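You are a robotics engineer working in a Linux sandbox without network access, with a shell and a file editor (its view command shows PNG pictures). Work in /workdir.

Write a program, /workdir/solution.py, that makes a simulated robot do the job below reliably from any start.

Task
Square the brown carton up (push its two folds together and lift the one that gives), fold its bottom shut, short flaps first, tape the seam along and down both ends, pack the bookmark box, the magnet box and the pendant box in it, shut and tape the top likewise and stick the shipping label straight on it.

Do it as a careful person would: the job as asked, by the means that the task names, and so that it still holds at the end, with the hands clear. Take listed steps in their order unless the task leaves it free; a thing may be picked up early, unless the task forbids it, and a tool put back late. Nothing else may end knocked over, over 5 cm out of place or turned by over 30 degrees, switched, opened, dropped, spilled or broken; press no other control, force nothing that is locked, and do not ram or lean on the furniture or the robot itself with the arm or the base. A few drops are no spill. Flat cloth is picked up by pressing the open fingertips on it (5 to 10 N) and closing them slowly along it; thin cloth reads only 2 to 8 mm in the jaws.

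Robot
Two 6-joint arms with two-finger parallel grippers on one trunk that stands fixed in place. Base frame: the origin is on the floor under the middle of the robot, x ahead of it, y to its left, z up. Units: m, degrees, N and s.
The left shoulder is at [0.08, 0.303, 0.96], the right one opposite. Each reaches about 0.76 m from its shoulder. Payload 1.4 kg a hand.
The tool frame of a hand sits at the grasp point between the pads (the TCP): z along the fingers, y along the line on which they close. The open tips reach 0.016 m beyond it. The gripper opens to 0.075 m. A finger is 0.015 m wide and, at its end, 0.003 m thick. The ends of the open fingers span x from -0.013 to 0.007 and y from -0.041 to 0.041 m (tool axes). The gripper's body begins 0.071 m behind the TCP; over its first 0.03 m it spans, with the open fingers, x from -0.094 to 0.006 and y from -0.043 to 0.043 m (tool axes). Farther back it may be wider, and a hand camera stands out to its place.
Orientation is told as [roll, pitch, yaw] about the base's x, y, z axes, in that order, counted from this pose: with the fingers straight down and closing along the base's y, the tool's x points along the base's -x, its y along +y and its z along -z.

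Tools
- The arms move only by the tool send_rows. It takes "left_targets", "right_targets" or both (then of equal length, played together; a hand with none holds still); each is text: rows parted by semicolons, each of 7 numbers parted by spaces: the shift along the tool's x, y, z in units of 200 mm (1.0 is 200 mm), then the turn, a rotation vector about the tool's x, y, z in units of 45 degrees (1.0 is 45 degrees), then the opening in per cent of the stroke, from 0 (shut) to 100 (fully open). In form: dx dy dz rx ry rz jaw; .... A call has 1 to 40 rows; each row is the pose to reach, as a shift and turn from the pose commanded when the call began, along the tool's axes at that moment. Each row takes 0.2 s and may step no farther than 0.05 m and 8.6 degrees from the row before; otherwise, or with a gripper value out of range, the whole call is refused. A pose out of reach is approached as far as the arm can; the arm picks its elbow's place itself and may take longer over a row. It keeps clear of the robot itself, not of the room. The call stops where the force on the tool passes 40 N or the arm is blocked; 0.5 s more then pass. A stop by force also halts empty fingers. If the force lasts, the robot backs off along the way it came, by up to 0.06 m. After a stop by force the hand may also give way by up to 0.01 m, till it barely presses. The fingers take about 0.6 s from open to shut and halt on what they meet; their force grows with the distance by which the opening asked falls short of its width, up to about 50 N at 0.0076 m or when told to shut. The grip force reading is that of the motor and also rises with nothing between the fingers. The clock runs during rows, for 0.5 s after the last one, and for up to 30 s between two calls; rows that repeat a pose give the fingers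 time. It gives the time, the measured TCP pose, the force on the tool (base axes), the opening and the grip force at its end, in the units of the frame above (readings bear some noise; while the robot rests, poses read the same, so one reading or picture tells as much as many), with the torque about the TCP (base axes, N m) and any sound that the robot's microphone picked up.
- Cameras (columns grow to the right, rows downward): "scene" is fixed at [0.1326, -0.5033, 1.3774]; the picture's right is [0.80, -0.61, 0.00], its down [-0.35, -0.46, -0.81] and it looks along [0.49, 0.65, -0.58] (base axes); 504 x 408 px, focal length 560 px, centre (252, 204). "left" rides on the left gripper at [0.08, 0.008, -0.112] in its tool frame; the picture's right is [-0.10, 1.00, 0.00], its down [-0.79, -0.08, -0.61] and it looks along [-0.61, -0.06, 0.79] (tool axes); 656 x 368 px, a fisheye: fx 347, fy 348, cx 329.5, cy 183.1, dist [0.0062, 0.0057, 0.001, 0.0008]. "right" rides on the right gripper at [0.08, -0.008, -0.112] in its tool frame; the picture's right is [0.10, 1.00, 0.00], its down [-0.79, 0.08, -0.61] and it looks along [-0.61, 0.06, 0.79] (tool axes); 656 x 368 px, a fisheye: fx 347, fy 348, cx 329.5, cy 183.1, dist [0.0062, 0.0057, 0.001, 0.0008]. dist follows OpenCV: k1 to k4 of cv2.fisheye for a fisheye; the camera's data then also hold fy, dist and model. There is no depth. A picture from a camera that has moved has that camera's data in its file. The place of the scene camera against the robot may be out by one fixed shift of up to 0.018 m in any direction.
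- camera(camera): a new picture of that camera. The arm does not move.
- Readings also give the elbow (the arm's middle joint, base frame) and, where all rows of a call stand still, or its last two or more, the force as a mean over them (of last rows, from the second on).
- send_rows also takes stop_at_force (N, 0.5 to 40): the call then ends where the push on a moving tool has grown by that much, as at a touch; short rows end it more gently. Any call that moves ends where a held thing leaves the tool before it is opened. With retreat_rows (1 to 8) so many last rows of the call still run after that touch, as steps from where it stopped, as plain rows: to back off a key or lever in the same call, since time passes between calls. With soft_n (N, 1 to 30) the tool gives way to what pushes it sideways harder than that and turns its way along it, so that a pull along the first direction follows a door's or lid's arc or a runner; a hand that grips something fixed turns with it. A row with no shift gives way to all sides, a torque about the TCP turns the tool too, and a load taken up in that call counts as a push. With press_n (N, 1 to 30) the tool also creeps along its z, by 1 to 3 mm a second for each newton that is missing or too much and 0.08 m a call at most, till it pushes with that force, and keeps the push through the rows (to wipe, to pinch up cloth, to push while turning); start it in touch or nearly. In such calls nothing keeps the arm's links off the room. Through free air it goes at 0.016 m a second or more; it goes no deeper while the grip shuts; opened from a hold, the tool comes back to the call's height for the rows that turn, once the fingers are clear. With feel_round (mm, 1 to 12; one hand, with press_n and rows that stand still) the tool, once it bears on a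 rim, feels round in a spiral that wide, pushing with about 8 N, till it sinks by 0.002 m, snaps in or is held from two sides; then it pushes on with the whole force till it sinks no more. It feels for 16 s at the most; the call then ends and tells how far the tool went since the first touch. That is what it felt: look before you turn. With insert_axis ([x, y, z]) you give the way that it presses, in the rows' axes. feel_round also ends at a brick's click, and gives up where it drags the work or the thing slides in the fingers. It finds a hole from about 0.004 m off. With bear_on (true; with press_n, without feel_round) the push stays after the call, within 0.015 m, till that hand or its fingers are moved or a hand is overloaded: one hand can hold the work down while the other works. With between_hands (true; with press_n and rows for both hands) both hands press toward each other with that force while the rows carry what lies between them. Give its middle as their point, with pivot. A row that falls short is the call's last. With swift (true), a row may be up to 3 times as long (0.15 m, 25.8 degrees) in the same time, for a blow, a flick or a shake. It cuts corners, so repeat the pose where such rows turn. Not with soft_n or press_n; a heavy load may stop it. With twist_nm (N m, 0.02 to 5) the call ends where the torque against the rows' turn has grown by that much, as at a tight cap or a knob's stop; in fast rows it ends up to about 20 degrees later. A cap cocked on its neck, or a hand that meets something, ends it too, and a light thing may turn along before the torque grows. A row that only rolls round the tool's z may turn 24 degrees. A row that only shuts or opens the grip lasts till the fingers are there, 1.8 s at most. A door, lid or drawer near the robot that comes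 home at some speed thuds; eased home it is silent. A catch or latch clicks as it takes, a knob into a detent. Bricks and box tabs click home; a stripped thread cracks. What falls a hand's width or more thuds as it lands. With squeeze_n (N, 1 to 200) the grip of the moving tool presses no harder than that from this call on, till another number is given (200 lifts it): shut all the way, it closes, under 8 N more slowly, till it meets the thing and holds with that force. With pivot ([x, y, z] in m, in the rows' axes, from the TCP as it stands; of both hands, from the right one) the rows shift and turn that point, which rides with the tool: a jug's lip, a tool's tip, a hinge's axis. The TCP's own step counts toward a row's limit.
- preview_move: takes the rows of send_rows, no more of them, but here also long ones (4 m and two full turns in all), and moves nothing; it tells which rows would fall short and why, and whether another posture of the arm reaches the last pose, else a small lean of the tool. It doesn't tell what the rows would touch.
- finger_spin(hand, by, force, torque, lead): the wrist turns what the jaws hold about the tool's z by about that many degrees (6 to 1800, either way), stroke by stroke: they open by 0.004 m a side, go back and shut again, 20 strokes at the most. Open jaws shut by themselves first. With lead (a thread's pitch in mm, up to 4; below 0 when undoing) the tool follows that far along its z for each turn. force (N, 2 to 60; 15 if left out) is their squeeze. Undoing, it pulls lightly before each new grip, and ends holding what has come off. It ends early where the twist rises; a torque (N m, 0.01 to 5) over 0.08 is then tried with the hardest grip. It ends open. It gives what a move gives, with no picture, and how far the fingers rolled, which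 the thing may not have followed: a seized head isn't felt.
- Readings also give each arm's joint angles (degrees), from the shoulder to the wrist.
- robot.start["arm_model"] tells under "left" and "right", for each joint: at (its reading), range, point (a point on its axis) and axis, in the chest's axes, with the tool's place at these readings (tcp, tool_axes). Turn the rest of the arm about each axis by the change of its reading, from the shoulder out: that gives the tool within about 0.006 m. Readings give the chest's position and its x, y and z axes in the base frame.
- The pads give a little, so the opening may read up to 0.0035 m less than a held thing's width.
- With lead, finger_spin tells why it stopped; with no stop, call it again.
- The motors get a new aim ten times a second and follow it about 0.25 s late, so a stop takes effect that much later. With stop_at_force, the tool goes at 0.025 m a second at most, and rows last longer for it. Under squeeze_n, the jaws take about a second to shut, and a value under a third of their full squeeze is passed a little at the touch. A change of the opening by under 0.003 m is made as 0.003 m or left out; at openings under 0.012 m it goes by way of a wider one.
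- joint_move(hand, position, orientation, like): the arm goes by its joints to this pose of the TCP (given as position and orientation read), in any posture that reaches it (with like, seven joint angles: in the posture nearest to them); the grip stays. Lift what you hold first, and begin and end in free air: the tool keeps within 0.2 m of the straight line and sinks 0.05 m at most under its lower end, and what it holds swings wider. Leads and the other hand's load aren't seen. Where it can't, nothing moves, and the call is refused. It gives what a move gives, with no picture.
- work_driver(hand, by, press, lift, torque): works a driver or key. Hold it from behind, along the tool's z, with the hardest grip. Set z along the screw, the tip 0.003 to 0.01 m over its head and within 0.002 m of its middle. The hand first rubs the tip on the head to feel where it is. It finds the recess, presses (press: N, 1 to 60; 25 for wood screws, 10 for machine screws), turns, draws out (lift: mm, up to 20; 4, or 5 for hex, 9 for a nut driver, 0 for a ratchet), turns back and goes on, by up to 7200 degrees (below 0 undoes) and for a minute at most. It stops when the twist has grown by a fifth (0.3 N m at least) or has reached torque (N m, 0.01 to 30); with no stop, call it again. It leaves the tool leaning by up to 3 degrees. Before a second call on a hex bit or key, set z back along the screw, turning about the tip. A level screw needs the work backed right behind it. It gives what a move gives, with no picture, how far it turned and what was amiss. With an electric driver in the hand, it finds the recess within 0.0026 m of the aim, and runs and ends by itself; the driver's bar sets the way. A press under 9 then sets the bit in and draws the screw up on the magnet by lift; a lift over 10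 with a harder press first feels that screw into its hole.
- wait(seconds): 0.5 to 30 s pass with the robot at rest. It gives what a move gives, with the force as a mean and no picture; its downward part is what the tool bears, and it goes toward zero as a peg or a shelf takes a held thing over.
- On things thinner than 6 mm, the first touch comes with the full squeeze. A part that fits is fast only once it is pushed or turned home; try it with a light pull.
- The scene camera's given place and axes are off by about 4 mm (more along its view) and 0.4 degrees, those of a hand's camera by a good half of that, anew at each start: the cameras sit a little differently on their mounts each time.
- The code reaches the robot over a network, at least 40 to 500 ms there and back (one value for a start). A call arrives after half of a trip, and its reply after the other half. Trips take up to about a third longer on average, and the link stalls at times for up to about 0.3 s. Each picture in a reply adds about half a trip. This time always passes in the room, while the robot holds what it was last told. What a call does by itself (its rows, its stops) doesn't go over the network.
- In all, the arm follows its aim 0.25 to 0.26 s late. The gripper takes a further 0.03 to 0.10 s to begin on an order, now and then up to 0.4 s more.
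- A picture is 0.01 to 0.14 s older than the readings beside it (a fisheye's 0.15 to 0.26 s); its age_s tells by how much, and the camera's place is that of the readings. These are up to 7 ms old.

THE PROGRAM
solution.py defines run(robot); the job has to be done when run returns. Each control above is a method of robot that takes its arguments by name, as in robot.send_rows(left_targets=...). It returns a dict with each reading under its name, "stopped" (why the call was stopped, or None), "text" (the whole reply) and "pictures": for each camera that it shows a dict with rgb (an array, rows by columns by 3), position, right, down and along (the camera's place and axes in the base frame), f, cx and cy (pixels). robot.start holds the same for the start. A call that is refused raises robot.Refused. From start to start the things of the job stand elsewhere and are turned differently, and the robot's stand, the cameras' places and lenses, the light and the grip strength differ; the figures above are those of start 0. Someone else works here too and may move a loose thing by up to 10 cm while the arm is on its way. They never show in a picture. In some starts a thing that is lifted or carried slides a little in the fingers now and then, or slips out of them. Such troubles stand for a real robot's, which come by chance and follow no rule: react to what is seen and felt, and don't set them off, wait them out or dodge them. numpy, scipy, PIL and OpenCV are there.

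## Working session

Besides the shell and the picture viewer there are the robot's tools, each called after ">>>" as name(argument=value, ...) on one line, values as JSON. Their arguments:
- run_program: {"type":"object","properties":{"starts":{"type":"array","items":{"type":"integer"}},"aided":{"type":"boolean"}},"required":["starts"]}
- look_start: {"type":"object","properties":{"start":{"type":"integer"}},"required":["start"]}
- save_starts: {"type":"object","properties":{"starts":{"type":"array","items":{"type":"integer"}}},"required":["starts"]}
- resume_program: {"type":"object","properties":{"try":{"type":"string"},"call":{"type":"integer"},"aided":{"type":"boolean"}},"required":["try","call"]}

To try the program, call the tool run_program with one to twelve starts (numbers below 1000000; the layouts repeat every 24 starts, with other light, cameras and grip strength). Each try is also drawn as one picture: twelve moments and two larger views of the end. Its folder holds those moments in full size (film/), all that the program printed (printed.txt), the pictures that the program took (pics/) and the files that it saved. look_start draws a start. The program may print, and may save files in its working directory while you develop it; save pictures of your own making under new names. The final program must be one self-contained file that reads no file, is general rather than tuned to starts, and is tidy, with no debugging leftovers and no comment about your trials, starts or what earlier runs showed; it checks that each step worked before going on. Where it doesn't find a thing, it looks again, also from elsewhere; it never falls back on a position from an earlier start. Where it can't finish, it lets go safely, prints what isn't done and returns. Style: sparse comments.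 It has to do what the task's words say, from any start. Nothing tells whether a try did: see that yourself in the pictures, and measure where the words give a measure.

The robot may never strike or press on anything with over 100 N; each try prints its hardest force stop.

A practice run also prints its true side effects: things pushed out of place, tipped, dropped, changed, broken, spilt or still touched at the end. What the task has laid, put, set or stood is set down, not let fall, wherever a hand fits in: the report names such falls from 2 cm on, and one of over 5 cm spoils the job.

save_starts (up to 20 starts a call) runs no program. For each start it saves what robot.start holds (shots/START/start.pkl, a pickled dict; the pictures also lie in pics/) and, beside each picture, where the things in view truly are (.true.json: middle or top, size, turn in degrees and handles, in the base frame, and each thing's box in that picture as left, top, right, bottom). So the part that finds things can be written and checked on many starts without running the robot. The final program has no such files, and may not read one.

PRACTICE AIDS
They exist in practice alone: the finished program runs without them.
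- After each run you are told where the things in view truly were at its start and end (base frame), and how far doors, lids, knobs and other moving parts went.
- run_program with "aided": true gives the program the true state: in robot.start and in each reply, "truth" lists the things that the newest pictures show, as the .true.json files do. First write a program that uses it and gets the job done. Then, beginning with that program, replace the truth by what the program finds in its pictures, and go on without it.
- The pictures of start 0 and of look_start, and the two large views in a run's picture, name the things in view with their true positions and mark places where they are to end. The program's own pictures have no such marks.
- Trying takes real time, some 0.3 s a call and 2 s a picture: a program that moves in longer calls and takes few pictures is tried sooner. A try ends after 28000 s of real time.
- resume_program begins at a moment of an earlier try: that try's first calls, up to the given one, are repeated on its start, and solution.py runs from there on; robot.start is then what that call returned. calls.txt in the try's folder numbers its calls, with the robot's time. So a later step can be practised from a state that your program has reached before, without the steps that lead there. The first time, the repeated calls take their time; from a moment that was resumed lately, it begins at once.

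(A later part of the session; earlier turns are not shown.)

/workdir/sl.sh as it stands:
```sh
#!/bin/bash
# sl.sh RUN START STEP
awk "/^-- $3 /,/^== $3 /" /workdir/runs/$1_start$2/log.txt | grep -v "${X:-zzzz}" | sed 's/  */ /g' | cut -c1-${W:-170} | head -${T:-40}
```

>>> run_program(starts=[1024,1031,1017,1010,1011,1012,1027,1028,1016,1023], aided=true)

```text
start 1024: the program ran to its end; ended at 748 s after 383 calls; force stops 0; side effects: order gun on the floor; picture: runs/109_start1024/film.png
truly, at the start (base frame, m): bookmark box middle [0.525, 0.204, 0.751], turned 79.0 degrees; brown carton inside top [0.465, -0.039, 0.818], turned -111.0 degrees; magnet box middle [0.408, 0.182, 0.755], turned 73.0 degrees; pendant box middle [0.696, -0.126, 0.757], turned -119.0 degrees; shipping label middle [0.657, 0.132, 0.815], turned -103.0 degrees; brown carton back bottom flap middle [0.369, -0.162, 0.751], turned to 0.0 degrees (shut 90.0, open 0.0); brown carton right bottom flap middle [0.36, -0.196, 0.744], turned to -0.0 degrees (shut 90.0, open 0.0); brown carton back wall middle [0.451, -0.195, 0.751], turned to 178.0 degrees (shut 90.0, open 0.0); brown carton right wall middle [0.439, -0.227, 0.744], turned to 2.0 degrees (shut 90.0, open 0.0); brown carton front bottom flap middle [0.423, -0.023, 0.742], turned to 0.0 degrees (shut 90.0, open 0.0); brown carton back top flap middle [0.534, -0.227, 0.751], turned to 0.0 degrees (shut 90.0, open 0.0); brown carton right top flap middle [0.518, -0.258, 0.744], turned to -0.0 degrees (shut 90.0, open 0.0); brown carton left bottom flap middle [0.44, 0.009, 0.748], turned to 0.0 degrees (shut 90.0, open 0.0); brown carton left wall middle [0.519, -0.022, 0.748], turned to 2.0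 degrees (shut 90.0, open 0.0); brown carton front top flap middle [0.589, -0.087, 0.742], turned to 0.0 degrees (shut 90.0, open 0.0); brown carton left top flap middle [0.598, -0.053, 0.748], turned to 0.0 degrees (shut 90.0, open 0.0)
truly, at the end (base frame, m): brown carton middle [0.353, -0.133, 0.866], turned -95.0 degrees; bookmark box middle [0.525, 0.204, 0.751], turned 79.0 degrees; magnet box middle [0.408, 0.182, 0.755], turned 73.0 degrees; pendant box middle [0.679, -0.162, 0.757], turned -121.0 degrees; shipping label middle [0.657, 0.132, 0.815], turned -103.0 degrees; brown carton front bottom flap middle [0.384, -0.136, 0.94], turned to 52.8 degrees (shut 90.0, open 0.0); brown carton right bottom flap middle [0.425, -0.217, 0.913], turned to 90.1 degrees (shut 90.0, open 0.0); brown carton left bottom flap middle [0.434, -0.069, 0.909], turned to 96.9 degrees (shut 90.0, open 0.0); brown carton right wall middle [0.42, -0.255, 0.866], turned to 87.4 degrees (shut 90.0, open 0.0); brown carton back bottom flap middle [0.475, -0.151, 0.94], turned to 52.8 degrees (shut 90.0, open 0.0); brown carton left wall middle [0.44, -0.032, 0.866], turned to 87.4 degrees (shut 90.0, open 0.0); brown carton right top flap middle [0.419, -0.255, 0.782], turned to -0.2 degrees (shut 90.0, open 0.0); brown carton front top flap middle [0.353, -0.133, 0.778], turned to -0.1 degrees (shut 90.0, open 0.0); brown carton back wall middle [0.506, -0.153, 0.866], turned to 92.6 degrees (shut 90.0, open 0.0); brown carton left top flap middle [0.44, -0.032, 0.782], turned to 0.0 degrees (shut 90.0, open 0.0); brown carton back top flap middle [0.505, -0.153, 0.778], turned to 1.1 degrees (shut 90.0, open 0.0)
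truly, parts that move: brown carton back bottom flap turns from 90 (shut) to 0 (open) degrees: 0 at the start, 0 to 90.3 on the way, 52.8 at the end; brown carton right bottom flap turns from 90 (shut) to 0 (open) degrees: -0 at the start, -0 to 146.2 on the way, 90.1 at the end; brown carton back wall turns from 90 (shut) to 0 (open) degrees: 178 at the start, 45 to 178 on the way, 92.6 at the end; brown carton right wall turns from 90 (shut) to 0 (open) degrees: 2 at the start, 2 to 135 on the way, 87.4 at the end; brown carton front bottom flap turns from 90 (shut) to 0 (open) degrees: 0 at the start, 0 to 90.3 on the way, 52.8 at the end; brown carton back top flap turns from 90 (shut) to 0 (open) degrees: 0 at the start, 0 to 1.1 on the way, 1.1 at the end; brown carton right top flap turns from 90 (shut) to 0 (open) degrees: -0 at the start, -0.2 to -0 on the way, -0.2 at the end; brown carton left bottom flap turns from 90 (shut) to 0 (open) degrees: 0 at the start, 0 to 159.4 on the way, 96.9 at the end

start 1031: the program ran to its end; ended at 1198 s after 645 calls; force stops 1, the hardest at 40 N; side effects: none; picture: runs/109_start1031/film.png
truly, at the start (base frame, m): brown carton middle [0.471, -0.139, 0.742], turned -85.0 degrees; bookmark box middle [0.508, 0.138, 0.751], turned 102.0 degrees; brown carton inside top [0.426, -0.142, 0.818], turned -85.0 degrees; magnet box middle [0.399, 0.131, 0.755], turned -82.0 degrees; pendant box middle [0.64, -0.086, 0.757], turned 145.0 degrees; shipping label middle [0.681, 0.124, 0.815], turned -113.0 degrees; brown carton left bottom flap middle [0.383, -0.111, 0.748], turned to 0.0 degrees (shut 90.0, open 0.0); brown carton front bottom flap middle [0.382, -0.146, 0.742], turned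 to 0.0 degrees (shut 90.0, open 0.0); brown carton back bottom flap middle [0.395, -0.296, 0.751], turned to 0.0 degrees (shut 90.0, open 0.0); brown carton left wall middle [0.468, -0.104, 0.748], turned to 2.0 degrees (shut 90.0, open 0.0); brown carton right bottom flap middle [0.402, -0.33, 0.744], turned to -0.0 degrees (shut 90.0, open 0.0); brown carton back wall middle [0.484, -0.288, 0.751], turned to 178.0 degrees (shut 90.0, open 0.0); brown carton right wall middle [0.487, -0.323, 0.744], turned to 2.0 degrees (shut 90.0, open 0.0); brown carton left top flap middle [0.553, -0.096, 0.748], turned to 0.0 degrees (shut 90.0, open 0.0); brown carton front top flap middle [0.559, -0.131, 0.742], turned to 0.0 degrees (shut 90.0, open 0.0); brown carton back top flap middle [0.572, -0.28, 0.751], turned to 0.0 degrees (shut 90.0, open 0.0)
truly, at the end (base frame, m): brown carton middle [0.515, -0.126, 0.792], turned -91.0 degrees; shipping label middle [0.41, -0.131, 0.845], turned -180.0 degrees; brown carton right top flap middle [0.435, -0.202, 0.839], turned to 90.0 degrees (shut 90.0, open 0.0); brown carton back top flap middle [0.399, -0.13, 0.843], turned to 90.3 degrees (shut 90.0, open 0.0); brown carton right wall middle [0.436, -0.24, 0.792], turned to 87.7 degrees (shut 90.0, open 0.0); brown carton front top flap middle [0.476, -0.126, 0.843], turned to 90.2 degrees (shut 90.0, open 0.0); brown carton back wall middle [0.361, -0.129, 0.792], turned to 92.3 degrees (shut 90.0, open 0.0); brown carton left top flap middle [0.441, -0.054, 0.837], turned to 92.9 degrees (shut 90.0, open 0.0); brown carton left wall middle [0.44, -0.016, 0.792], turned to 87.7 degrees (shut 90.0, open 0.0); red tape gun middle [0.556, -0.562, 0.769], turned -2.0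 degrees; label feeder middle [0.705, 0.114, 0.777], turned -113.0 degrees
truly, parts that move: brown carton left bottom flap turns from 90 (shut) to 0 (open) degrees: 0 at the start, 0 to 148.1 on the way, 89.7 at the end; brown carton front bottom flap turns from 90 (shut) to 0 (open) degrees: 0 at the start, -1.5 to 90.3 on the way, 90 at the end; brown carton back bottom flap turns from 90 (shut) to 0 (open) degrees: 0 at the start, -1.5 to 90.3 on the way, 90 at the end; brown carton left wall turns from 90 (shut) to 0 (open) degrees: 2 at the start, 2 to 135 on the way, 87.7 at the end; brown carton right bottom flap turns from 90 (shut) to 0 (open) degrees: -0 at the start, -0.1 to 145.9 on the way, 89.7 at the end; brown carton back wall turns from 90 (shut) to 0 (open) degrees: 178 at the start, 45 to 178 on the way, 92.3 at the end; brown carton right wall turns from 90 (shut) to 0 (open) degrees: 2 at the start, 2 to 135 on the way, 87.7 at the end; brown carton left top flap turns from 90 (shut) to 0 (open) degrees: 0 at the start, 0 to 152.7 on the way, 92.9 at the end

start 1017: the program ran to its end; ended at 1213 s after 673 calls; force stops 0; side effects: none; picture: runs/109_start1017/film.png
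truly, at the start (base frame, m): bookmark box middle [0.528, 0.163, 0.751], turned 90.0 degrees; brown carton inside top [0.487, -0.165, 0.818], turned -94.0 degrees; magnet box middle [0.43, 0.071, 0.755], turned -69.0 degrees; pendant box middle [0.714, -0.157, 0.757], turned -85.0 degrees; shipping label middle [0.685, 0.11, 0.815], turned -90.0 degrees; brown carton front bottom flap middle [0.443, -0.162, 0.742], turned to 0.0 degrees (shut 90.0, open 0.0); brown carton left bottom flap middle [0.449, -0.127, 0.748], turned to 0.0 degrees (shut 90.0, open 0.0); brown carton back bottom flap middle [0.433, -0.312, 0.751], turned to 0.0 degrees (shut 90.0, open 0.0); brown carton right bottom flap middle [0.435, -0.347, 0.744], turned to -0.0 degrees (shut 90.0, open 0.0); brown carton left wall middle [0.534, -0.133, 0.748], turned to 2.0 degrees (shut 90.0, open 0.0); brown carton back wall middle [0.522, -0.317, 0.751], turned to 178.0 degrees (shut 90.0, open 0.0); brown carton right wall middle [0.519, -0.353, 0.744], turned to 2.0 degrees (shut 90.0, open 0.0); brown carton left top flap middle [0.619, -0.138, 0.748], turned to 0.0 degrees (shut 90.0, open 0.0); brown carton front top flap middle [0.62, -0.174, 0.742], turned to 0.0 degrees (shut 90.0, open 0.0); brown carton back top flap middle [0.61, -0.323, 0.751], turned to 0.0 degrees (shut 90.0, open 0.0); brown carton right top flap middle [0.604, -0.358, 0.744], turned to -0.0 degrees (shut 90.0, open 0.0)
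truly, at the end (base frame, m): brown carton middle [0.551, -0.128, 0.792], turned -89.0 degrees; shipping label middle [0.45, -0.138, 0.845], turned -177.0 degrees; brown carton right top flap middle [0.475, -0.204, 0.839], turned to 90.0 degrees (shut 90.0, open 0.0); brown carton back top flap middle [0.436, -0.133, 0.843], turned to 90.3 degrees (shut 90.0, open 0.0); brown carton right wall middle [0.476, -0.242, 0.792], turned to 88.3 degrees (shut 90.0, open 0.0); brown carton front top flap middle [0.513, -0.128, 0.843], turned to 90.0 degrees (shut 90.0, open 0.0); brown carton back wall middle [0.398, -0.134, 0.792], turned to 91.7 degrees (shut 90.0, open 0.0); brown carton left top flap middle [0.475, -0.057, 0.837], turned to 93.7 degrees (shut 90.0, open 0.0); brown carton left wall middle [0.473, -0.019, 0.792], turned to 88.3 degrees (shut 90.0, open 0.0); red tape gun middle [0.587, -0.514, 0.769], turned 3.0 degrees
truly, parts that move: brown carton front bottom flap turns from 90 (shut) to 0 (open) degrees: 0 at the start, -1.5 to 90.5 on the way, 90.3 at the end; brown carton left bottom flap turns from 90 (shut) to 0 (open) degrees: 0 at the start, 0 to 152.9 on the way, 89.7 at the end; brown carton back bottom flap turns from 90 (shut) to 0 (open) degrees: 0 at the start, -1.5 to 90.4 on the way, 90 at the end; brown carton right bottom flap turns from 90 (shut) to 0 (open) degrees: -0 at the start, -0 to 152.6 on the way, 89.7 at the end; brown carton left wall turns from 90 (shut) to 0 (open) degrees: 2 at the start, 2 to 135 on the way, 88.3 at the end; brown carton back wall turns from 90 (shut) to 0 (open) degrees: 178 at the start, 45 to 178 on the way, 91.7 at the end; brown carton right wall turns from 90 (shut) to 0 (open) degrees: 2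 at the start, 2 to 135 on the way, 88.3 at the end; brown carton left top flap turns from 90 (shut) to 0 (open) degrees: 0 at the start, -0.1 to 154.1 on the way, 93.7 at the end

start 1010: the program ran to its end; ended at 1378 s after 608 calls; force stops 0; side effects: none; picture: runs/109_start1010/film.png
truly, at the start (base frame, m): brown carton middle [0.387, -0.099, 0.742], turned -88.0 degrees; bookmark box middle [0.514, 0.237, 0.751], turned 109.0 degrees; brown carton inside top [0.343, -0.101, 0.818], turned -88.0 degrees; magnet box middle [0.372, 0.143, 0.755], turned 20.0 degrees; pendant box middle [0.52, 0.079, 0.757], turned 164.0 degrees; shipping label middle [0.649, 0.107, 0.815], turned -101.0 degrees; brown carton left bottom flap middle [0.301, -0.067, 0.748], turned to 0.0 degrees (shut 90.0, open 0.0); brown carton front bottom flap middle [0.299, -0.103, 0.742], turned to 0.0 degrees (shut 90.0, open 0.0); brown carton left wall middle [0.386, -0.064, 0.748], turned to 2.0 degrees (shut 90.0, open 0.0); brown carton back bottom flap middle [0.305, -0.252, 0.751], turned to 0.0 degrees (shut 90.0, open 0.0); brown carton back wall middle [0.394, -0.249, 0.751], turned to 178.0 degrees (shut 90.0, open 0.0); brown carton left top flap middle [0.471, -0.06, 0.748], turned to 0.0 degrees (shut 90.0, open 0.0); brown carton front top flap middle [0.476, -0.095, 0.742], turned to 0.0 degrees (shut 90.0, open 0.0); brown carton right bottom flap middle [0.31, -0.287, 0.744], turned to -0.0 degrees (shut 90.0, open 0.0); brown carton right wall middle [0.395, -0.284, 0.744], turned to 2.0 degrees (shut 90.0, open 0.0); brown carton back top flap middle [0.482, -0.245, 0.751], turned to 0.0 degrees (shut 90.0, open 0.0)
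truly, at the end (base frame, m): brown carton middle [0.516, -0.109, 0.792], turned -90.0 degrees; shipping label middle [0.411, -0.118, 0.845], turned -179.0 degrees; brown carton right top flap middle [0.438, -0.186, 0.839], turned to 90.0 degrees (shut 90.0, open 0.0); brown carton back top flap middle [0.4, -0.116, 0.843], turned to 90.3 degrees (shut 90.0, open 0.0); brown carton right wall middle [0.439, -0.224, 0.792], turned to 87.5 degrees (shut 90.0, open 0.0); brown carton front top flap middle [0.478, -0.109, 0.843], turned to 90.2 degrees (shut 90.0, open 0.0); brown carton back wall middle [0.362, -0.116, 0.792], turned to 92.5 degrees (shut 90.0, open 0.0); brown carton left top flap middle [0.44, -0.039, 0.837], turned to 93.4 degrees (shut 90.0, open 0.0); brown carton left wall middle [0.438, -0.001, 0.792], turned to 87.5 degrees (shut 90.0, open 0.0); red tape gun middle [0.523, -0.456, 0.769], turned -4.0 degrees; label feeder middle [0.675, 0.102, 0.777], turned -101.0 degrees
truly, parts that move: brown carton left bottom flap turns from 90 (shut) to 0 (open) degrees: 0 at the start, 0 to 151.1 on the way, 89.7 at the end; brown carton front bottom flap turns from 90 (shut) to 0 (open) degrees: 0 at the start, 0 to 90.4 on the way, 90.2 at the end; brown carton left wall turns from 90 (shut) to 0 (open) degrees: 2 at the start, 2 to 135 on the way, 87.5 at the end; brown carton back bottom flap turns from 90 (shut) to 0 (open) degrees: 0 at the start, 0 to 90.3 on the way, 90 at the end; brown carton back wall turns from 90 (shut) to 0 (open) degrees: 178 at the start, 45 to 178 on the way, 92.5 at the end; brown carton left top flap turns from 90 (shut) to 0 (open) degrees: 0 at the start, -0.2 to 153.7 on the way, 93.4 at the end; brown carton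 front top flap turns from 90 (shut) to 0 (open) degrees: 0 at the start, -0.2 to 90.4 on the way, 90.2 at the end; brown carton right bottom flap turns from 90 (shut) to 0 (open) degrees: -0 at the start, -0 to 145.4 on the way, 89.7 at the end

start 1011: the program ran to its end; ended at 1088 s after 609 calls; force stops 0; side effects: none; picture: runs/109_start1011/film.png
truly, at the start (base frame, m): brown carton middle [0.396, -0.034, 0.742], turned -89.0 degrees; bookmark box middle [0.454, 0.222, 0.751], turned 93.0 degrees; brown carton inside top [0.352, -0.035, 0.818], turned -89.0 degrees; magnet box middle [0.348, 0.168, 0.755], turned 49.0 degrees; pendant box middle [0.577, -0.185, 0.757], turned 68.0 degrees; shipping label middle [0.563, 0.077, 0.815], turned -55.0 degrees; brown carton back bottom flap middle [0.311, -0.186, 0.751], turned to 0.0 degrees (shut 90.0, open 0.0); brown carton back wall middle [0.4, -0.184, 0.751], turned to 178.0 degrees (shut 90.0, open 0.0); brown carton front bottom flap middle [0.308, -0.036, 0.742], turned to 0.0 degrees (shut 90.0, open 0.0); brown carton left bottom flap middle [0.311, -0.001, 0.748], turned to 0.0 degrees (shut 90.0, open 0.0); brown carton left wall middle [0.396, 0.001, 0.748], turned to 2.0 degrees (shut 90.0, open 0.0); brown carton back top flap middle [0.489, -0.182, 0.751], turned to 0.0 degrees (shut 90.0, open 0.0); brown carton left top flap middle [0.48, 0.003, 0.748], turned to 0.0 degrees (shut 90.0, open 0.0); brown carton front top flap middle [0.485, -0.032, 0.742], turned to 0.0 degrees (shut 90.0, open 0.0); label feeder middle [0.584, 0.092, 0.777], turned -55.0 degrees
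truly, at the end (base frame, m): brown carton middle [0.535, -0.222, 0.792], turned -79.0 degrees; shipping label middle [0.432, -0.247, 0.845], turned -166.0 degrees; brown carton back top flap middle [0.423, -0.25, 0.843], turned to 90.3 degrees (shut 90.0, open 0.0); brown carton right top flap middle [0.472, -0.312, 0.839], turned to 90.0 degrees (shut 90.0, open 0.0); brown carton front top flap middle [0.498, -0.229, 0.843], turned to 90.2 degrees (shut 90.0, open 0.0); brown carton left top flap middle [0.448, -0.167, 0.836], turned to 94.8 degrees (shut 90.0, open 0.0); brown carton back wall middle [0.385, -0.257, 0.792], turned to 92.5 degrees (shut 90.0, open 0.0); brown carton right wall middle [0.481, -0.349, 0.792], turned to 87.5 degrees (shut 90.0, open 0.0); brown carton left wall middle [0.44, -0.13, 0.792], turned to 87.5 degrees (shut 90.0, open 0.0); label feeder middle [0.584, 0.092, 0.777], turned -55.0 degrees
truly, parts that move: brown carton back bottom flap turns from 90 (shut) to 0 (open) degrees: 0 at the start, 0 to 90.3 on the way, 90 at the end; brown carton back wall turns from 90 (shut) to 0 (open) degrees: 178 at the start, 45 to 178 on the way, 92.5 at the end; brown carton front bottom flap turns from 90 (shut) to 0 (open) degrees: 0 at the start, 0 to 90.4 on the way, 90 at the end; brown carton left bottom flap turns from 90 (shut) to 0 (open) degrees: 0 at the start, 0 to 156.5 on the way, 89.7 at the end; brown carton left wall turns from 90 (shut) to 0 (open) degrees: 2 at the start, 2 to 135 on the way, 87.5 at the end; brown carton back top flap turns from 90 (shut) to 0 (open) degrees: 0 at the start, -1.2 to 90.3 on the way, 90.3 at the end; brown carton left top flap turns from 90 (shut) to 0 (open) degrees: 0 at the start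, -1.1 to 155.8 on the way, 94.8 at the end; brown carton front top flap turns from 90 (shut) to 0 (open) degrees: 0 at the start, -0.3 to 90.3 on the way, 90.2 at the end

start 1012: the program ran to its end; ended at 1140 s after 696 calls; force stops 0; side effects: order pendant on the floor; picture: runs/109_start1012/film.png
truly, at the start (base frame, m): bookmark box middle [0.491, 0.227, 0.751], turned 0.0 degrees; brown carton inside top [0.464, -0.071, 0.818], turned -113.0 degrees; magnet box middle [0.386, 0.135, 0.755], turned -134.0 degrees; pendant box middle [0.547, 0.106, 0.757], turned 30.0 degrees; shipping label middle [0.649, 0.19, 0.815], turned -75.0 degrees; brown carton back bottom flap middle [0.366, -0.193, 0.751], turned to 0.0 degrees (shut 90.0, open 0.0); brown carton right bottom flap middle [0.356, -0.227, 0.744], turned to -0.0 degrees (shut 90.0, open 0.0); brown carton front bottom flap middle [0.424, -0.054, 0.742], turned to 0.0 degrees (shut 90.0, open 0.0); brown carton left bottom flap middle [0.441, -0.024, 0.748], turned to 0.0 degrees (shut 90.0, open 0.0); brown carton back wall middle [0.448, -0.227, 0.751], turned to 178.0 degrees (shut 90.0, open 0.0); brown carton right wall middle [0.434, -0.26, 0.744], turned to 2.0 degrees (shut 90.0, open 0.0); brown carton left wall middle [0.519, -0.056, 0.748], turned to 2.0 degrees (shut 90.0, open 0.0); brown carton back top flap middle [0.53, -0.261, 0.751], turned to 0.0 degrees (shut 90.0, open 0.0); brown carton right top flap middle [0.513, -0.292, 0.744], turned to -0.0 degrees (shut 90.0, open 0.0); brown carton front top flap middle [0.587, -0.123, 0.742], turned to 0.0 degrees (shut 90.0, open 0.0); brown carton left top flap middle [0.597, -0.089, 0.748], turned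 to 0.0 degrees (shut 90.0, open 0.0)
truly, at the end (base frame, m): brown carton middle [0.52, -0.118, 0.792], turned -90.0 degrees; bookmark box middle [0.488, -0.112, 0.758], turned -88.0 degrees; brown carton inside top [0.443, -0.118, 0.748], turned -90.0 degrees; magnet box middle [0.423, -0.115, 0.762], turned 90.0 degrees; pendant box middle [0.134, -0.445, 0.027], turned 112.0 degrees; shipping label middle [0.649, 0.19, 0.815], turned -75.0 degrees; brown carton right top flap middle [0.443, -0.233, 0.877], turned to -0.4 degrees (shut 90.0, open 0.0); brown carton left top flap middle [0.442, -0.009, 0.877], turned to -0.2 degrees (shut 90.0, open 0.0); brown carton back top flap middle [0.367, -0.124, 0.881], turned to 1.3 degrees (shut 90.0, open 0.0); brown carton left wall middle [0.442, -0.009, 0.792], turned to 87.8 degrees (shut 90.0, open 0.0); label feeder middle [0.674, 0.197, 0.777], turned -75.0 degrees; brown carton right wall middle [0.443, -0.232, 0.792], turned to 87.8 degrees (shut 90.0, open 0.0); brown carton front top flap middle [0.52, -0.118, 0.881], turned to -1.1 degrees (shut 90.0, open 0.0); brown carton left bottom flap middle [0.444, -0.047, 0.746], turned to 90.1 degrees (shut 90.0, open 0.0); brown carton back wall middle [0.366, -0.124, 0.792], turned to 92.2 degrees (shut 90.0, open 0.0); brown carton right bottom flap middle [0.442, -0.194, 0.746], turned to 90.1 degrees (shut 90.0, open 0.0)
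truly, parts that move: brown carton back bottom flap turns from 90 (shut) to 0 (open) degrees: 0 at the start, 0 to 90.4 on the way, 90.3 at the end; brown carton right bottom flap turns from 90 (shut) to 0 (open) degrees: -0 at the start, -0 to 148.5 on the way, 90.1 at the end; brown carton front bottom flap turns from 90 (shut) to 0 (open) degrees: 0 at the start, 0 to 90.5 on the way, 90.4 at the end; brown carton left bottom flap turns from 90 (shut) to 0 (open) degrees: 0 at the start, 0 to 161.4 on the way, 90.1 at the end; brown carton back wall turns from 90 (shut) to 0 (open) degrees: 178 at the start, 45 to 178 on the way, 92.2 at the end; brown carton right wall turns from 90 (shut) to 0 (open) degrees: 2 at the start, 2 to 135 on the way, 87.8 at the end; brown carton left wall turns from 90 (shut) to 0 (open) degrees: 2 at the start, 2 to 135 on the way, 87.8 at the end; brown carton back top flap turns from 90 (shut) to 0 (open) degrees: 0 at the start, 0 to 2.1 on the way, 1.3 at the end

start 1027: the program ran to its end; ended at 1188 s after 616 calls; force stops 0; side effects: none; picture: runs/109_start1027/film.png
truly, at the start (base frame, m): brown carton middle [0.435, -0.005, 0.742], turned -90.0 degrees; bookmark box middle [0.498, 0.222, 0.751], turned 97.0 degrees; brown carton inside top [0.39, -0.005, 0.818], turned -90.0 degrees; magnet box middle [0.325, 0.236, 0.755], turned -41.0 degrees; pendant box middle [0.606, 0.106, 0.757], turned 83.0 degrees; shipping label middle [0.585, 0.21, 0.815], turned -90.0 degrees; brown carton back bottom flap middle [0.346, -0.155, 0.751], turned to 0.0 degrees (shut 90.0, open 0.0); brown carton front bottom flap middle [0.346, -0.005, 0.742], turned to 0.0 degrees (shut 90.0, open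 0.0); brown carton left bottom flap middle [0.35, 0.03, 0.748], turned to 0.0 degrees (shut 90.0, open 0.0); brown carton right bottom flap middle [0.35, -0.19, 0.744], turned to -0.0 degrees (shut 90.0, open 0.0); brown carton back wall middle [0.435, -0.155, 0.751], turned to 178.0 degrees (shut 90.0, open 0.0); brown carton left wall middle [0.435, 0.03, 0.748], turned to 2.0 degrees (shut 90.0, open 0.0); brown carton right wall middle [0.435, -0.19, 0.744], turned to 2.0 degrees (shut 90.0, open 0.0); brown carton back top flap middle [0.524, -0.155, 0.751], turned to 0.0 degrees (shut 90.0, open 0.0); brown carton front top flap middle [0.524, -0.005, 0.742], turned to 0.0 degrees (shut 90.0, open 0.0); brown carton left top flap middle [0.52, 0.03, 0.748], turned to 0.0 degrees (shut 90.0, open 0.0)
truly, at the end (base frame, m): brown carton middle [0.487, -0.145, 0.792], turned -94.0 degrees; shipping label middle [0.387, -0.144, 0.845], turned 179.0 degrees; brown carton right top flap middle [0.404, -0.216, 0.839], turned to 90.0 degrees (shut 90.0, open 0.0); brown carton back top flap middle [0.372, -0.143, 0.843], turned to 90.3 degrees (shut 90.0, open 0.0); brown carton right wall middle [0.403, -0.255, 0.792], turned to 87.8 degrees (shut 90.0, open 0.0); brown carton front top flap middle [0.449, -0.143, 0.843], turned to 90.2 degrees (shut 90.0, open 0.0); brown carton back wall middle [0.334, -0.141, 0.792], turned to 92.2 degrees (shut 90.0, open 0.0); brown carton left top flap middle [0.417, -0.07, 0.839], turned to 90.0 degrees (shut 90.0, open 0.0); red tape gun middle [0.487, -0.417, 0.769], turned 2.0 degrees; brown carton left wall middle [0.418, -0.031, 0.792], turned to 87.8 degrees (shut 90.0, open 0.0); label feeder middle [0.611, 0.21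, 0.777], turned -90.0 degrees
truly, parts that move: brown carton back bottom flap turns from 90 (shut) to 0 (open) degrees: 0 at the start, -0.4 to 90.3 on the way, 90 at the end; brown carton front bottom flap turns from 90 (shut) to 0 (open) degrees: 0 at the start, -0.4 to 90.4 on the way, 90 at the end; brown carton left bottom flap turns from 90 (shut) to 0 (open) degrees: 0 at the start, 0 to 150.2 on the way, 89.7 at the end; brown carton right bottom flap turns from 90 (shut) to 0 (open) degrees: -0 at the start, -0 to 146.8 on the way, 89.8 at the end; brown carton back wall turns from 90 (shut) to 0 (open) degrees: 178 at the start, 45 to 178 on the way, 92.2 at the end; brown carton left wall turns from 90 (shut) to 0 (open) degrees: 2 at the start, 2 to 135 on the way, 87.8 at the end; brown carton right wall turns from 90 (shut) to 0 (open) degrees: 2 at the start, 2 to 135 on the way, 87.8 at the end; brown carton back top flap turns from 90 (shut) to 0 (open) degrees: 0 at the start, 0 to 90.3 on the way, 90.3 at the end

start 1028: the program ran to its end; ended at 1175 s after 578 calls; force stops 0; side effects: none; picture: runs/109_start1028/film.png
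truly, at the start (base frame, m): brown carton middle [0.485, -0.005, 0.742], turned -90.0 degrees; bookmark box middle [0.432, 0.315, 0.751], turned 77.0 degrees; brown carton inside top [0.44, -0.005, 0.818], turned -90.0 degrees; magnet box middle [0.4, 0.18, 0.755], turned -6.0 degrees; pendant box middle [0.544, 0.267, 0.757], turned -76.0 degrees; shipping label middle [0.635, 0.21, 0.815], turned -90.0 degrees; brown carton back bottom flap middle [0.396, -0.155, 0.751], turned to 0.0 degrees (shut 90.0, open 0.0); brown carton front bottom flap middle [0.396, -0.005, 0.742], turned to 0.0 degrees (shut 90.0, open 0.0); brown carton left bottom flap middle [0.4, 0.03, 0.748], turned to 0.0 degrees (shut 90.0, open 0.0); brown carton right bottom flap middle [0.4, -0.19, 0.744], turned to -0.0 degrees (shut 90.0, open 0.0); brown carton back wall middle [0.485, -0.155, 0.751], turned to 178.0 degrees (shut 90.0, open 0.0); brown carton left wall middle [0.485, 0.03, 0.748], turned to 2.0 degrees (shut 90.0, open 0.0); brown carton right wall middle [0.485, -0.19, 0.744], turned to 2.0 degrees (shut 90.0, open 0.0); brown carton back top flap middle [0.574, -0.155, 0.751], turned to 0.0 degrees (shut 90.0, open 0.0); brown carton front top flap middle [0.574, -0.005, 0.742], turned to 0.0 degrees (shut 90.0, open 0.0); brown carton left top flap middle [0.57, 0.03, 0.748], turned to 0.0 degrees (shut 90.0, open 0.0)
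truly, at the end (base frame, m): brown carton middle [0.508, -0.124, 0.792], turned -92.0 degrees; shipping label middle [0.406, -0.126, 0.845], turned 179.0 degrees; brown carton right top flap middle [0.427, -0.197, 0.839], turned to 90.0 degrees (shut 90.0, open 0.0); brown carton back top flap middle [0.392, -0.125, 0.843], turned to 90.3 degrees (shut 90.0, open 0.0); brown carton right wall middle [0.426, -0.235, 0.792], turned to 87.6 degrees (shut 90.0, open 0.0); brown carton front top flap middle [0.47, -0.122, 0.843], turned to 90.2 degrees (shut 90.0, open 0.0); brown carton back wall middle [0.354, -0.123, 0.792], turned to 92.4 degrees (shut 90.0, open 0.0); brown carton left top flap middle [0.436, -0.05, 0.836], turned to 95.3 degrees (shut 90.0, open 0.0); red tape gun middle [0.536, -0.416, 0.769], turned 2.0 degrees; brown carton left wall middle [0.436, -0.012, 0.792], turned to 87.6 degrees (shut 90.0, open 0.0); label feeder middle [0.661, 0.21, 0.777], turned -90.0 degrees
truly, parts that move: brown carton back bottom flap turns from 90 (shut) to 0 (open) degrees: 0 at the start, -1.5 to 90.3 on the way, 90 at the end; brown carton front bottom flap turns from 90 (shut) to 0 (open) degrees: 0 at the start, -1.2 to 90.4 on the way, 90 at the end; brown carton left bottom flap turns from 90 (shut) to 0 (open) degrees: 0 at the start, 0 to 152.5 on the way, 89.7 at the end; brown carton right bottom flap turns from 90 (shut) to 0 (open) degrees: -0 at the start, -0 to 146.7 on the way, 89.7 at the end; brown carton back wall turns from 90 (shut) to 0 (open) degrees: 178 at the start, 45 to 178 on the way, 92.4 at the end; brown carton left wall turns from 90 (shut) to 0 (open) degrees: 2 at the start, 2 to 135 on the way, 87.6 at the end; brown carton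 right wall turns from 90 (shut) to 0 (open) degrees: 2 at the start, 2 to 135 on the way, 87.6 at the end; brown carton back top flap turns from 90 (shut) to 0 (open) degrees: 0 at the start, 0 to 90.3 on the way, 90.3 at the end

start 1016: the program ran to its end; ended at 1244 s after 644 calls; force stops 0; side effects: none; picture: runs/109_start1016/film.png
truly, at the start (base frame, m): brown carton middle [0.376, -0.109, 0.742], turned -71.0 degrees; bookmark box middle [0.515, 0.172, 0.751], turned -111.0 degrees; brown carton inside top [0.333, -0.123, 0.818], turned -71.0 degrees; magnet box middle [0.349, 0.135, 0.755], turned 18.0 degrees; pendant box middle [0.585, -0.11, 0.757], turned -163.0 degrees; shipping label middle [0.641, 0.085, 0.815], turned -63.0 degrees; brown carton left bottom flap middle [0.284, -0.103, 0.748], turned to 0.0 degrees (shut 90.0, open 0.0); brown carton front bottom flap middle [0.292, -0.138, 0.742], turned to 0.0 degrees (shut 90.0, open 0.0); brown carton left wall middle [0.364, -0.075, 0.748], turned to 2.0 degrees (shut 90.0, open 0.0); brown carton left top flap middle [0.444, -0.048, 0.748], turned to 0.0 degrees (shut 90.0, open 0.0); brown carton back bottom flap middle [0.341, -0.279, 0.751], turned to 0.0 degrees (shut 90.0, open 0.0); brown carton front top flap middle [0.46, -0.079, 0.742], turned to 0.0 degrees (shut 90.0, open 0.0); brown carton back wall middle [0.425, -0.25, 0.751], turned to 178.0 degrees (shut 90.0, open 0.0); brown carton right bottom flap middle [0.356, -0.311, 0.744], turned to -0.0 degrees (shut 90.0, open 0.0); brown carton right wall middle [0.436, -0.284, 0.744], turned to 2.0 degrees (shut 90.0, open 0.0); brown carton back top flap middle [0.509, -0.221, 0.751], turned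 to 0.0 degrees (shut 90.0, open 0.0)
truly, at the end (base frame, m): brown carton middle [0.473, -0.136, 0.792], turned -84.0 degrees; shipping label middle [0.357, -0.155, 0.845], turned -173.0 degrees; brown carton right top flap middle [0.403, -0.221, 0.839], turned to 90.0 degrees (shut 90.0, open 0.0); brown carton back top flap middle [0.359, -0.155, 0.843], turned to 90.3 degrees (shut 90.0, open 0.0); brown carton right wall middle [0.409, -0.259, 0.792], turned to 87.5 degrees (shut 90.0, open 0.0); brown carton front top flap middle [0.435, -0.14, 0.843], turned to 90.3 degrees (shut 90.0, open 0.0); brown carton back wall middle [0.321, -0.159, 0.792], turned to 92.5 degrees (shut 90.0, open 0.0); brown carton left top flap middle [0.39, -0.074, 0.837], turned to 93.0 degrees (shut 90.0, open 0.0); brown carton left wall middle [0.385, -0.036, 0.792], turned to 87.5 degrees (shut 90.0, open 0.0); red tape gun middle [0.513, -0.519, 0.769], turned -6.0 degrees; label feeder middle [0.664, 0.097, 0.777], turned -63.0 degrees
truly, parts that move: brown carton left bottom flap turns from 90 (shut) to 0 (open) degrees: 0 at the start, 0 to 149.3 on the way, 89.7 at the end; brown carton front bottom flap turns from 90 (shut) to 0 (open) degrees: 0 at the start, -1.5 to 90.4 on the way, 90 at the end; brown carton left wall turns from 90 (shut) to 0 (open) degrees: 2 at the start, 2 to 135 on the way, 87.5 at the end; brown carton left top flap turns from 90 (shut) to 0 (open) degrees: 0 at the start, -0.1 to 153.1 on the way, 93 at the end; brown carton back bottom flap turns from 90 (shut) to 0 (open) degrees: 0 at the start, -1.5 to 90.4 on the way, 90 at the end; brown carton front top flap turns from 90 (shut) to 0 (open) degrees: 0 at the start, -0.1 to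 90.4 on the way, 90.3 at the end; brown carton back wall turns from 90 (shut) to 0 (open) degrees: 178 at the start, 45 to 178 on the way, 92.5 at the end; brown carton right bottom flap turns from 90 (shut) to 0 (open) degrees: -0 at the start, -0 to 151.4 on the way, 89.8 at the end

start 1023: the program ran to its end; ended at 1169 s after 672 calls; force stops 0; side effects: none; picture: runs/109_start1023/film.png
truly, at the start (base frame, m): brown carton middle [0.369, -0.098, 0.742], turned -69.0 degrees; bookmark box middle [0.422, 0.183, 0.751], turned -93.0 degrees; brown carton inside top [0.327, -0.113, 0.818], turned -69.0 degrees; magnet box middle [0.28, 0.183, 0.755], turned 173.0 degrees; pendant box middle [0.547, 0.006, 0.757], turned 54.0 degrees; shipping label middle [0.525, 0.185, 0.815], turned -85.0 degrees; brown carton back wall middle [0.422, -0.238, 0.751], turned to 178.0 degrees (shut 90.0, open 0.0); brown carton back bottom flap middle [0.339, -0.269, 0.751], turned to 0.0 degrees (shut 90.0, open 0.0); brown carton right wall middle [0.435, -0.271, 0.744], turned to 2.0 degrees (shut 90.0, open 0.0); brown carton right bottom flap middle [0.355, -0.301, 0.744], turned to -0.0 degrees (shut 90.0, open 0.0); brown carton front bottom flap middle [0.286, -0.129, 0.742], turned to 0.0 degrees (shut 90.0, open 0.0); brown carton back top flap middle [0.505, -0.206, 0.751], turned to 0.0 degrees (shut 90.0, open 0.0); brown carton left wall middle [0.357, -0.065, 0.748], turned to 2.0 degrees (shut 90.0, open 0.0); brown carton left bottom flap middle [0.277, -0.095, 0.748], turned to 0.0 degrees (shut 90.0, open 0.0); label feeder middle [0.551, 0.188, 0.777], turned -85.0 degrees; brown carton front top flap middle [0.452,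 -0.066, 0.742], turned to 0.0 degrees (shut 90.0, open 0.0)
truly, at the end (base frame, m): brown carton middle [0.497, -0.14, 0.792], turned -94.0 degrees; shipping label middle [0.391, -0.139, 0.845], turned 177.0 degrees; brown carton right top flap middle [0.413, -0.211, 0.839], turned to 90.0 degrees (shut 90.0, open 0.0); brown carton back top flap middle [0.381, -0.137, 0.843], turned to 90.3 degrees (shut 90.0, open 0.0); brown carton right wall middle [0.412, -0.249, 0.792], turned to 87.5 degrees (shut 90.0, open 0.0); brown carton front top flap middle [0.459, -0.137, 0.843], turned to 90.0 degrees (shut 90.0, open 0.0); brown carton back wall middle [0.343, -0.135, 0.792], turned to 92.5 degrees (shut 90.0, open 0.0); brown carton left top flap middle [0.427, -0.064, 0.838], turned to 91.4 degrees (shut 90.0, open 0.0); label feeder middle [0.55, 0.188, 0.777], turned -85.0 degrees; red tape gun middle [0.447, -0.438, 0.769], turned -6.0 degrees; brown carton left wall middle [0.428, -0.026, 0.792], turned to 87.5 degrees (shut 90.0, open 0.0)
truly, parts that move: brown carton back wall turns from 90 (shut) to 0 (open) degrees: 178 at the start, 45 to 178 on the way, 92.5 at the end; brown carton back bottom flap turns from 90 (shut) to 0 (open) degrees: 0 at the start, 0 to 90.3 on the way, 90 at the end; brown carton right wall turns from 90 (shut) to 0 (open) degrees: 2 at the start, 2 to 135 on the way, 87.5 at the end; brown carton right bottom flap turns from 90 (shut) to 0 (open) degrees: -0 at the start, -0 to 145.1 on the way, 89.8 at the end; brown carton front bottom flap turns from 90 (shut) to 0 (open) degrees: 0 at the start, 0 to 90.4 on the way, 90.2 at the end; brown carton back top flap turns from 90 (shut) to 0 (open) degrees: 0 at the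 start, 0 to 90.3 on the way, 90.3 at the end; brown carton left wall turns from 90 (shut) to 0 (open) degrees: 2 at the start, 2 to 135 on the way, 87.5 at the end; brown carton left bottom flap turns from 90 (shut) to 0 (open) degrees: 0 at the start, 0 to 153.6 on the way, 89.7 at the end
```

```bash
cd /workdir; grep -H "SLIPPED\|Failed\|FAILED" runs/109_*/log.txt | cut -c1-200; grep -h "sidestep\| pick " runs/109_*/log.txt | sed 's/  */ /g' | cut -c1-150 | grep -A1 sidestep | grep -v "^--"; W=170 T=30 ./sl.sh 109 1024 5
```

```text
runs/109_start1012/log.txt:  SLIPPED the right hand has lost its load gun [ 0.419 -0.269  1.131]
runs/109_start1012/log.txt:  Failed the pendant box is not to be seen None [ 0.367 -0.278  1.034]
runs/109_start1012/log.txt:  Failed the pendant box is not to be seen None [ 0.367 -0.279  1.034]
runs/109_start1012/log.txt:  Failed the pendant box is not to be seen None [ 0.368 -0.278  1.034]
runs/109_start1012/log.txt:dev.Failed: the pendant box is not to be seen
runs/109_start1012/log.txt:dev.Failed: the pendant box is not to be seen
runs/109_start1023/log.txt:  SLIPPED the right hand has lost its load pendant [ 0.582 -0.391  0.94 ]
runs/109_start1024/log.txt:  SLIPPED the right hand has lost its load gun [ 0.414 -0.307  1.08 ]
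runs/109_start1024/log.txt:  Failed the tape gun is not to be seen None [ 0.37  -0.279  1.037]
 sidestep 802.2939453125 -1.734723475976807e-17
[#411 917s] pick pendant (7, 50, 0.0) | l p=[0.513 0.063 0.77 ] e=[-1. 1. 2.] F=[0.3 0.8 1.2] o=75.0
 sidestep 984.5233154296875 0.001999999999999981
[#91 134s] pick pendant (90, 24, 0.0) | r p=[ 0.571 -0.186 0.77 ] e=[-2. -1. 0.] F=[2.5 0.4 0.4] o=74.5
 sidestep -664.6937255859375 -0.02
[#95 142s] pick pendant (180, 44, 0.0) | r p=[0.547 0.098 0.77 ] e=[-0. -1. 1.] F=[-1.9 -0.5 0.7] o=74.8
 sidestep 829.4306640625 -0.0020000000000000157
[#109 170s] pick pendant (180, 50, 0.0) | r p=[0.626 0.054 0.768] e=[-0. -1. -0.] F=[-2.9 -1.7 0.7] o=75.0
 sidestep 1261.8526611328125 -1.734723475976807e-17
[#436 746s] pick magnet (180, 24, 0.0) | l p=[0.383 0.137 0.772] e=[-2. 6. 2.] F=[-0.6 -0.4 0.6] o=74.8
 sidestep 965.9505004882812 -1.734723475976807e-17
[#91 151s] pick pendant (180, 24, 0.0) | r p=[ 0.585 -0.081 0.771] e=[-1. 1. 2.] F=[-0.5 -0.4 1.7] o=74.7
 sidestep 964.69677734375 -0.010000000000000009
[#89 141s] pick pendant (180, 50, 0.0) | r p=[ 0.706 -0.17 0.77 ] e=[-1. 0. 1.] F=[-2.7 -0.7 1.7] o=75.0
 sidestep 1419.7025146484375 -0.004000000000000014
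[#459 796s] pick magnet (0, 36, 0.0) | l p=[0.413 0.061 0.772] e=[ 0. -1. 3.] F=[0.2 0.6 1.2] o=75.0
 sidestep 1583.70068359375 -1.734723475976807e-17
[#91 137s] pick bookmark (180, 36, 0.03) | r p=[0.412 0.158 0.769] e=[-1. -2. 4.] F=[-1.5 -0.9 2.5] o=69.0
 sidestep 875.657958984375 0.001999999999999981
[#106 170s] pick pendant (180, 36, 0.0) | r p=[0.541 0.017 0.771] e=[-1. 0. 1.] F=[0.2 0.2 0. ] o=74.5
 sidestep 1345.741455078125 -1.734723475976807e-17
[#327 623s] pick bookmark (180, 36, 0.0) | l p=[0.434 0.304 0.766] e=[-0. -2. 0.] F=[0.8 0.3 1.4] o=68.8
-- 5 taping its bottom 05:41:14
 fit left [ 4.3 0.6 0.2 0. -0.5] 0.65
 steadying (0.04227655666297952, 86) [ -0.002 -0.046 -14.528 56.604 -59.66 ]
 true lat 9 (mine 1) tilt 94 (mine 90.4) handle lat -7 (mine -1) low 128
 !#331 {'heard': 'thud, thud', 'stopped in row 4 (right hand)': 'the held thing left the tool; the commanded pose is now the measured one', 'stopped': 'stopped in row 4 (
 SLIPPED the right hand has lost its load gun [ 0.414 -0.307 1.08 ]
 !#332 {'heard': 'thud'}
 travel off left None [0.015 3.589] [-0.009 0.005 0.011]
 gun NONE (1180 -695 -22) [0. 1.] [0. 0.] [0. 0.]
 gun NONE (1180 -695 -22) [0. 1.] [0. 0.] [0. 0.]
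 gun NONE (1180 -695 -22) [0. 1.] [0. 0.] [0. 0.]
 gun NONE (1269 -722 174) [0. 1.] [0. 0.] [0. 0.]
 Failed the tape gun is not to be seen None [ 0.37 -0.279 1.037]
 travel off left None [0.008 0.91 ] [ 0.003 0.001 -0.008]
 fit left [-1.1 11. -1.9 0. -0.8] 0.71
 fit right [-6.2 2.7 0.1 0. -0.1] 0.86
Traceback (most recent call last):
 File "/workdir/dev.py", line 94, in devrun
 File "/workdir/src/m_job.py", line 545, in attempt
 File "/workdir/src/m_job.py", line 566, in <lambda>
 File "/workdir/src/m_job.py", line 365, in seal
 File "/workdir/src/l_gun.py", line 304, in tape
 File "/workdir/src/l_gun.py", line 191, in hold_gun
 File "/workdir/src/l_gun.py", line 30, in can_grasp
TypeError: 'NoneType' object is not subscriptable
[#382 747s] END | l p=[ 0.303 -0.033 1.026] e=[ 1. -1. 2.] F=[-1.6 0.6 -0.7] o=0.0 | r p=[ 0.312 -0.224 1.005] e=[-1. -0. -3.] F=[-0.8 0.2 -0.5] o=0.0
 carton true-in-frame [ 7. 4. 126.] yaw -1.1 z-axis [ 1. -0.09 0. ] kb=53 fb=53 lb=97 lW=87 rb=90 | b -10 13 1.1 | m -9 10 1.4 | p -2 17 1.6 | gun NONE
```

```bash
cd /workdir && W=170 T=30 ./sl.sh 109 1012 9; cat src/e_space.py
```

```text
-- 9 packing the pendant box 05:48:14
 fit right [-0.7 -0.7 0. 0. -5.1] 0.75
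 Failed the pendant box is not to be seen None [ 0.367 -0.278 1.034]
 fit left [ 3.2 -2.2 0.8 0. -2.5] 0.88
 fit right [-5.2 1.8 -0.4 0. -6.2] 0.81
 fit right [-2.7 0.8 -0.2 0. -5.9] 0.78
 Failed the pendant box is not to be seen None [ 0.367 -0.279 1.034]
 fit left [ 4.8 -1.8 0.4 0. -2.3] 0.89
 fit right [-4.6 1.5 -0.5 0. -5.8] 0.75
 fit right [-2.5 1. -0.4 -0. -5.8] 0.77
 Failed the pendant box is not to be seen None [ 0.368 -0.278 1.034]
rc/j_place.py", line 154, in seek
dev.Failed: the pendant box is not to be seen

During handling of the above exception, another exception occurred:

Traceback (most recent call last):
 File "/workdir/dev.py", line 94, in devrun
 File "/workdir/src/m_job.py", line 545, in attempt
 File "/workdir/src/m_job.py", line 569, in <lambda>
 File "/workdir/src/k_boxes.py", line 239, in pack
 File "/workdir/src/k_boxes.py", line 211, in fetch
 File "/workdir/src/k_boxes.py", line 138, in pick
 File "/workdir/src/k_boxes.py", line 117, in locate
 File "/workdir/src/j_place.py", line 184, in inspect
 File "/workdir/src/j_place.py", line 172, in hunt
dev.Failed: the pendant box is not to be seen
[#695 1139s] END | l p=[0.478 0.176 0.901] e=[-3. -0. -0.] F=[-2.8 1.4 -0.9] o=0.0 | r p=[ 0.368 -0.278 1.034] e=[ 1. 0. -0.] F=[1.7 0.7 0.5] o=0.0
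 carton true-in-frame [-1. 2. 52.] yaw 0.8 z-axis [-1. -0. 0.] kb=90 fb=90 lb=90 lW=88 rb=90 | p 226 20 38.0 | gun -24 -7 -1.0
# ---------------------------------------------------------------- clearance

class Block:
    """An obstacle: a box with its pose and half sizes."""

    def __init__(self, T, half):
        self.T, self.half = T, np.asarray(half, float)

    def distance(self, points):
        d = np.abs((points - self.T[:3, 3]) @ self.T[:3, :3]) - self.half
        return np.linalg.norm(np.maximum(d, 0), axis=-1) + np.minimum(d.max(-1), 0)


def chain(a, b, n):
    return np.linspace(np.asarray(a, float), np.asarray(b, float), n)


def hand_balls(jaw):
    """Balls (x, y, z, radius) in tool axes that cover the hand behind its fingertips."""
    parts = [chain((-0.044, 0, -0.1, 0.03), (-0.044, 0, -0.17, 0.036), 4),
             chain((0, 0, -0.135, 0.008), (0.08, 0, -0.112, 0.018), 4)]
    for s in (-1, 1):
        inner, outer = s * (jaw / 2 + 0.003), s * (jaw / 2 + 0.017)
        parts += [chain((0.004, inner, -0.005, 0.005), (0.003, outer, -0.058, 0.006), 4),
                  chain((-0.028, inner, -0.005, 0.004), (-0.048, inner, -0.027, 0.004), 2),
                  chain((-0.074, inner, -0.039, 0.004), (-0.102, inner, -0.05, 0.004), 2),
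                  chain((-0.025, outer, -0.058, 0.006), (-0.1, outer, -0.058, 0.006), 4),
                  chain((-0.002, s * 0.037, -0.077, 0.009), (-0.088, s * 0.037, -0.077, 0.009), 5)]
    return np.vstack(parts)


def hand_hulls(jaw):
    """Corners of the two fingers and of the hand's body, in tool axes."""
    finger = vec((0.008, 0, 0.016), (-0.013, 0, 0.016), (0.008, 0.003, 0.016), (0.008, 0.022, -0.053),
                 (0.008, 0, -0.06), (-0.105, 0, -0.047), (-0.1, 0.022, -0.055)) + (0, jaw / 2, 0)
    body = [(x, y, z) for x in (-0.105, 0.008) for y in (-0.048, 0.048) for z in (-0.068, -0.1)]
    return finger, finger * (1, -1, 1), np.array(body)


def placed(T, balls):
    return np.column_stack([apply(T, balls[:, :3]), balls[:, 3]])


LINK_BALLS = (chain((0, 0, 0.05, 0.048), (0, 0, UPPER, 0.05), 5),
              np.vstack([chain((0, 0, 0.055, 0.048), (0.245, 0, 0.06, 0.042), 6)]),
              chain((0, 0, -0.07, 0.04), (0.06, 0, -0.07, 0.038), 3))


def arm_balls(hand, T, jaw):
    links = arm_frames(hand, solve_arm(hand, T)[0])
    return np.vstack([placed(T, hand_balls(jaw))] + [placed(L, b) for L, b in zip(links, LINK_BALLS)])


def clearance(balls, blocks):
    gaps = [balls[:, 2] - TABLE] + [b.distance(balls[:, :3]) for b in blocks]
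    return float((np.min(gaps, 0) - balls[:, 3]).min())


def apart(a, b):
    d = np.linalg.norm(a[:, None, :3] - b[None, :, :3], axis=-1)
    return float((d - a[:, None, 3] - b[None, :, 3]).min())


def other(hand):
    return HANDS[hand == "left"]


def joint_line(hand, qa, qb, step=4.0):
    n = max(1, math.ceil(np.abs(qb - qa).max() / step))
    return [arm_frames(hand, qa + (qb - qa) * i / n)[-1] for i in range(1, n + 1)]


def free_way(hand, start, goal, blocks, partner, load, jaw, attempt):
    """Poses from start to goal that keep clear of the blocks and the other arm."""
    margin = 0.02 + 0.01 * attempt

    def gap_at(T):
        balls = np.vstack([arm_balls(hand, T, jaw), placed(T, tip_balls(jaw) if load is None else load)])
        return min(clearance(balls, blocks), apart(balls, partner) - 0.01)

    ends = [(T[:3, 3], gap_at(T) - 0.002) for T in (start, goal)]
    tight = min(5.0, room(hand, start, goal) - 0.2)

    def slack(way, floor):
        worst = 1.0
        for T in way:
            need = min([margin] + [g + 0.3 * norm(T[:3, 3] - p) for p, g in ends])
            worst = min(worst, gap_at(T) - need, (room(hand, T) - tight) * 0.01)
            if worst < floor:
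                break
        return worst

    qa, qb = solve_arm(hand, start)[0], solve_arm(hand, goal)[0]
    lifts = [vec(0, -a, b, 0, 0, 0) for a, b in ((10, 0), (20, 0), (25, 15), (35, 0), (45, 20))]
    plans = [[]] + [via for d in lifts for via in ([(qa + qb) / 2 + d], [qa + d], [qb + d], [qa + d, qb + d])]
    plans, dice = plans[1 + 4 * attempt:] if attempt else plans, np.random.default_rng(attempt)
    for _ in range(150):
        plans.append([q + lifts[dice.integers(4)] + dice.normal(0, 18, 6) for q in (qa, qb)])
    best = (-1.0, None)
    for via in plans:
        stops = [qa] + [np.clip(q, LOW + 6, HIGH - 6) for q in via] + [qb]
        way = [T for a, b in zip(stops, stops[1:]) for T in joint_line(hand, a, b)]
        score = slack(way, best[0])
        if score > best[0]:
            best = (score, way)
        if score >= 0:
            break
    if best[0] < 0.008 - margin:
        raise Failed(f"no free way for the {hand} hand")
    return best[1][:-1] + [goal]


def tip_balls(jaw):
    return np.array([(-0.003, s * (jaw / 2 + 0.002), 0.008, 0.008) for s in (-1, 1)])
```

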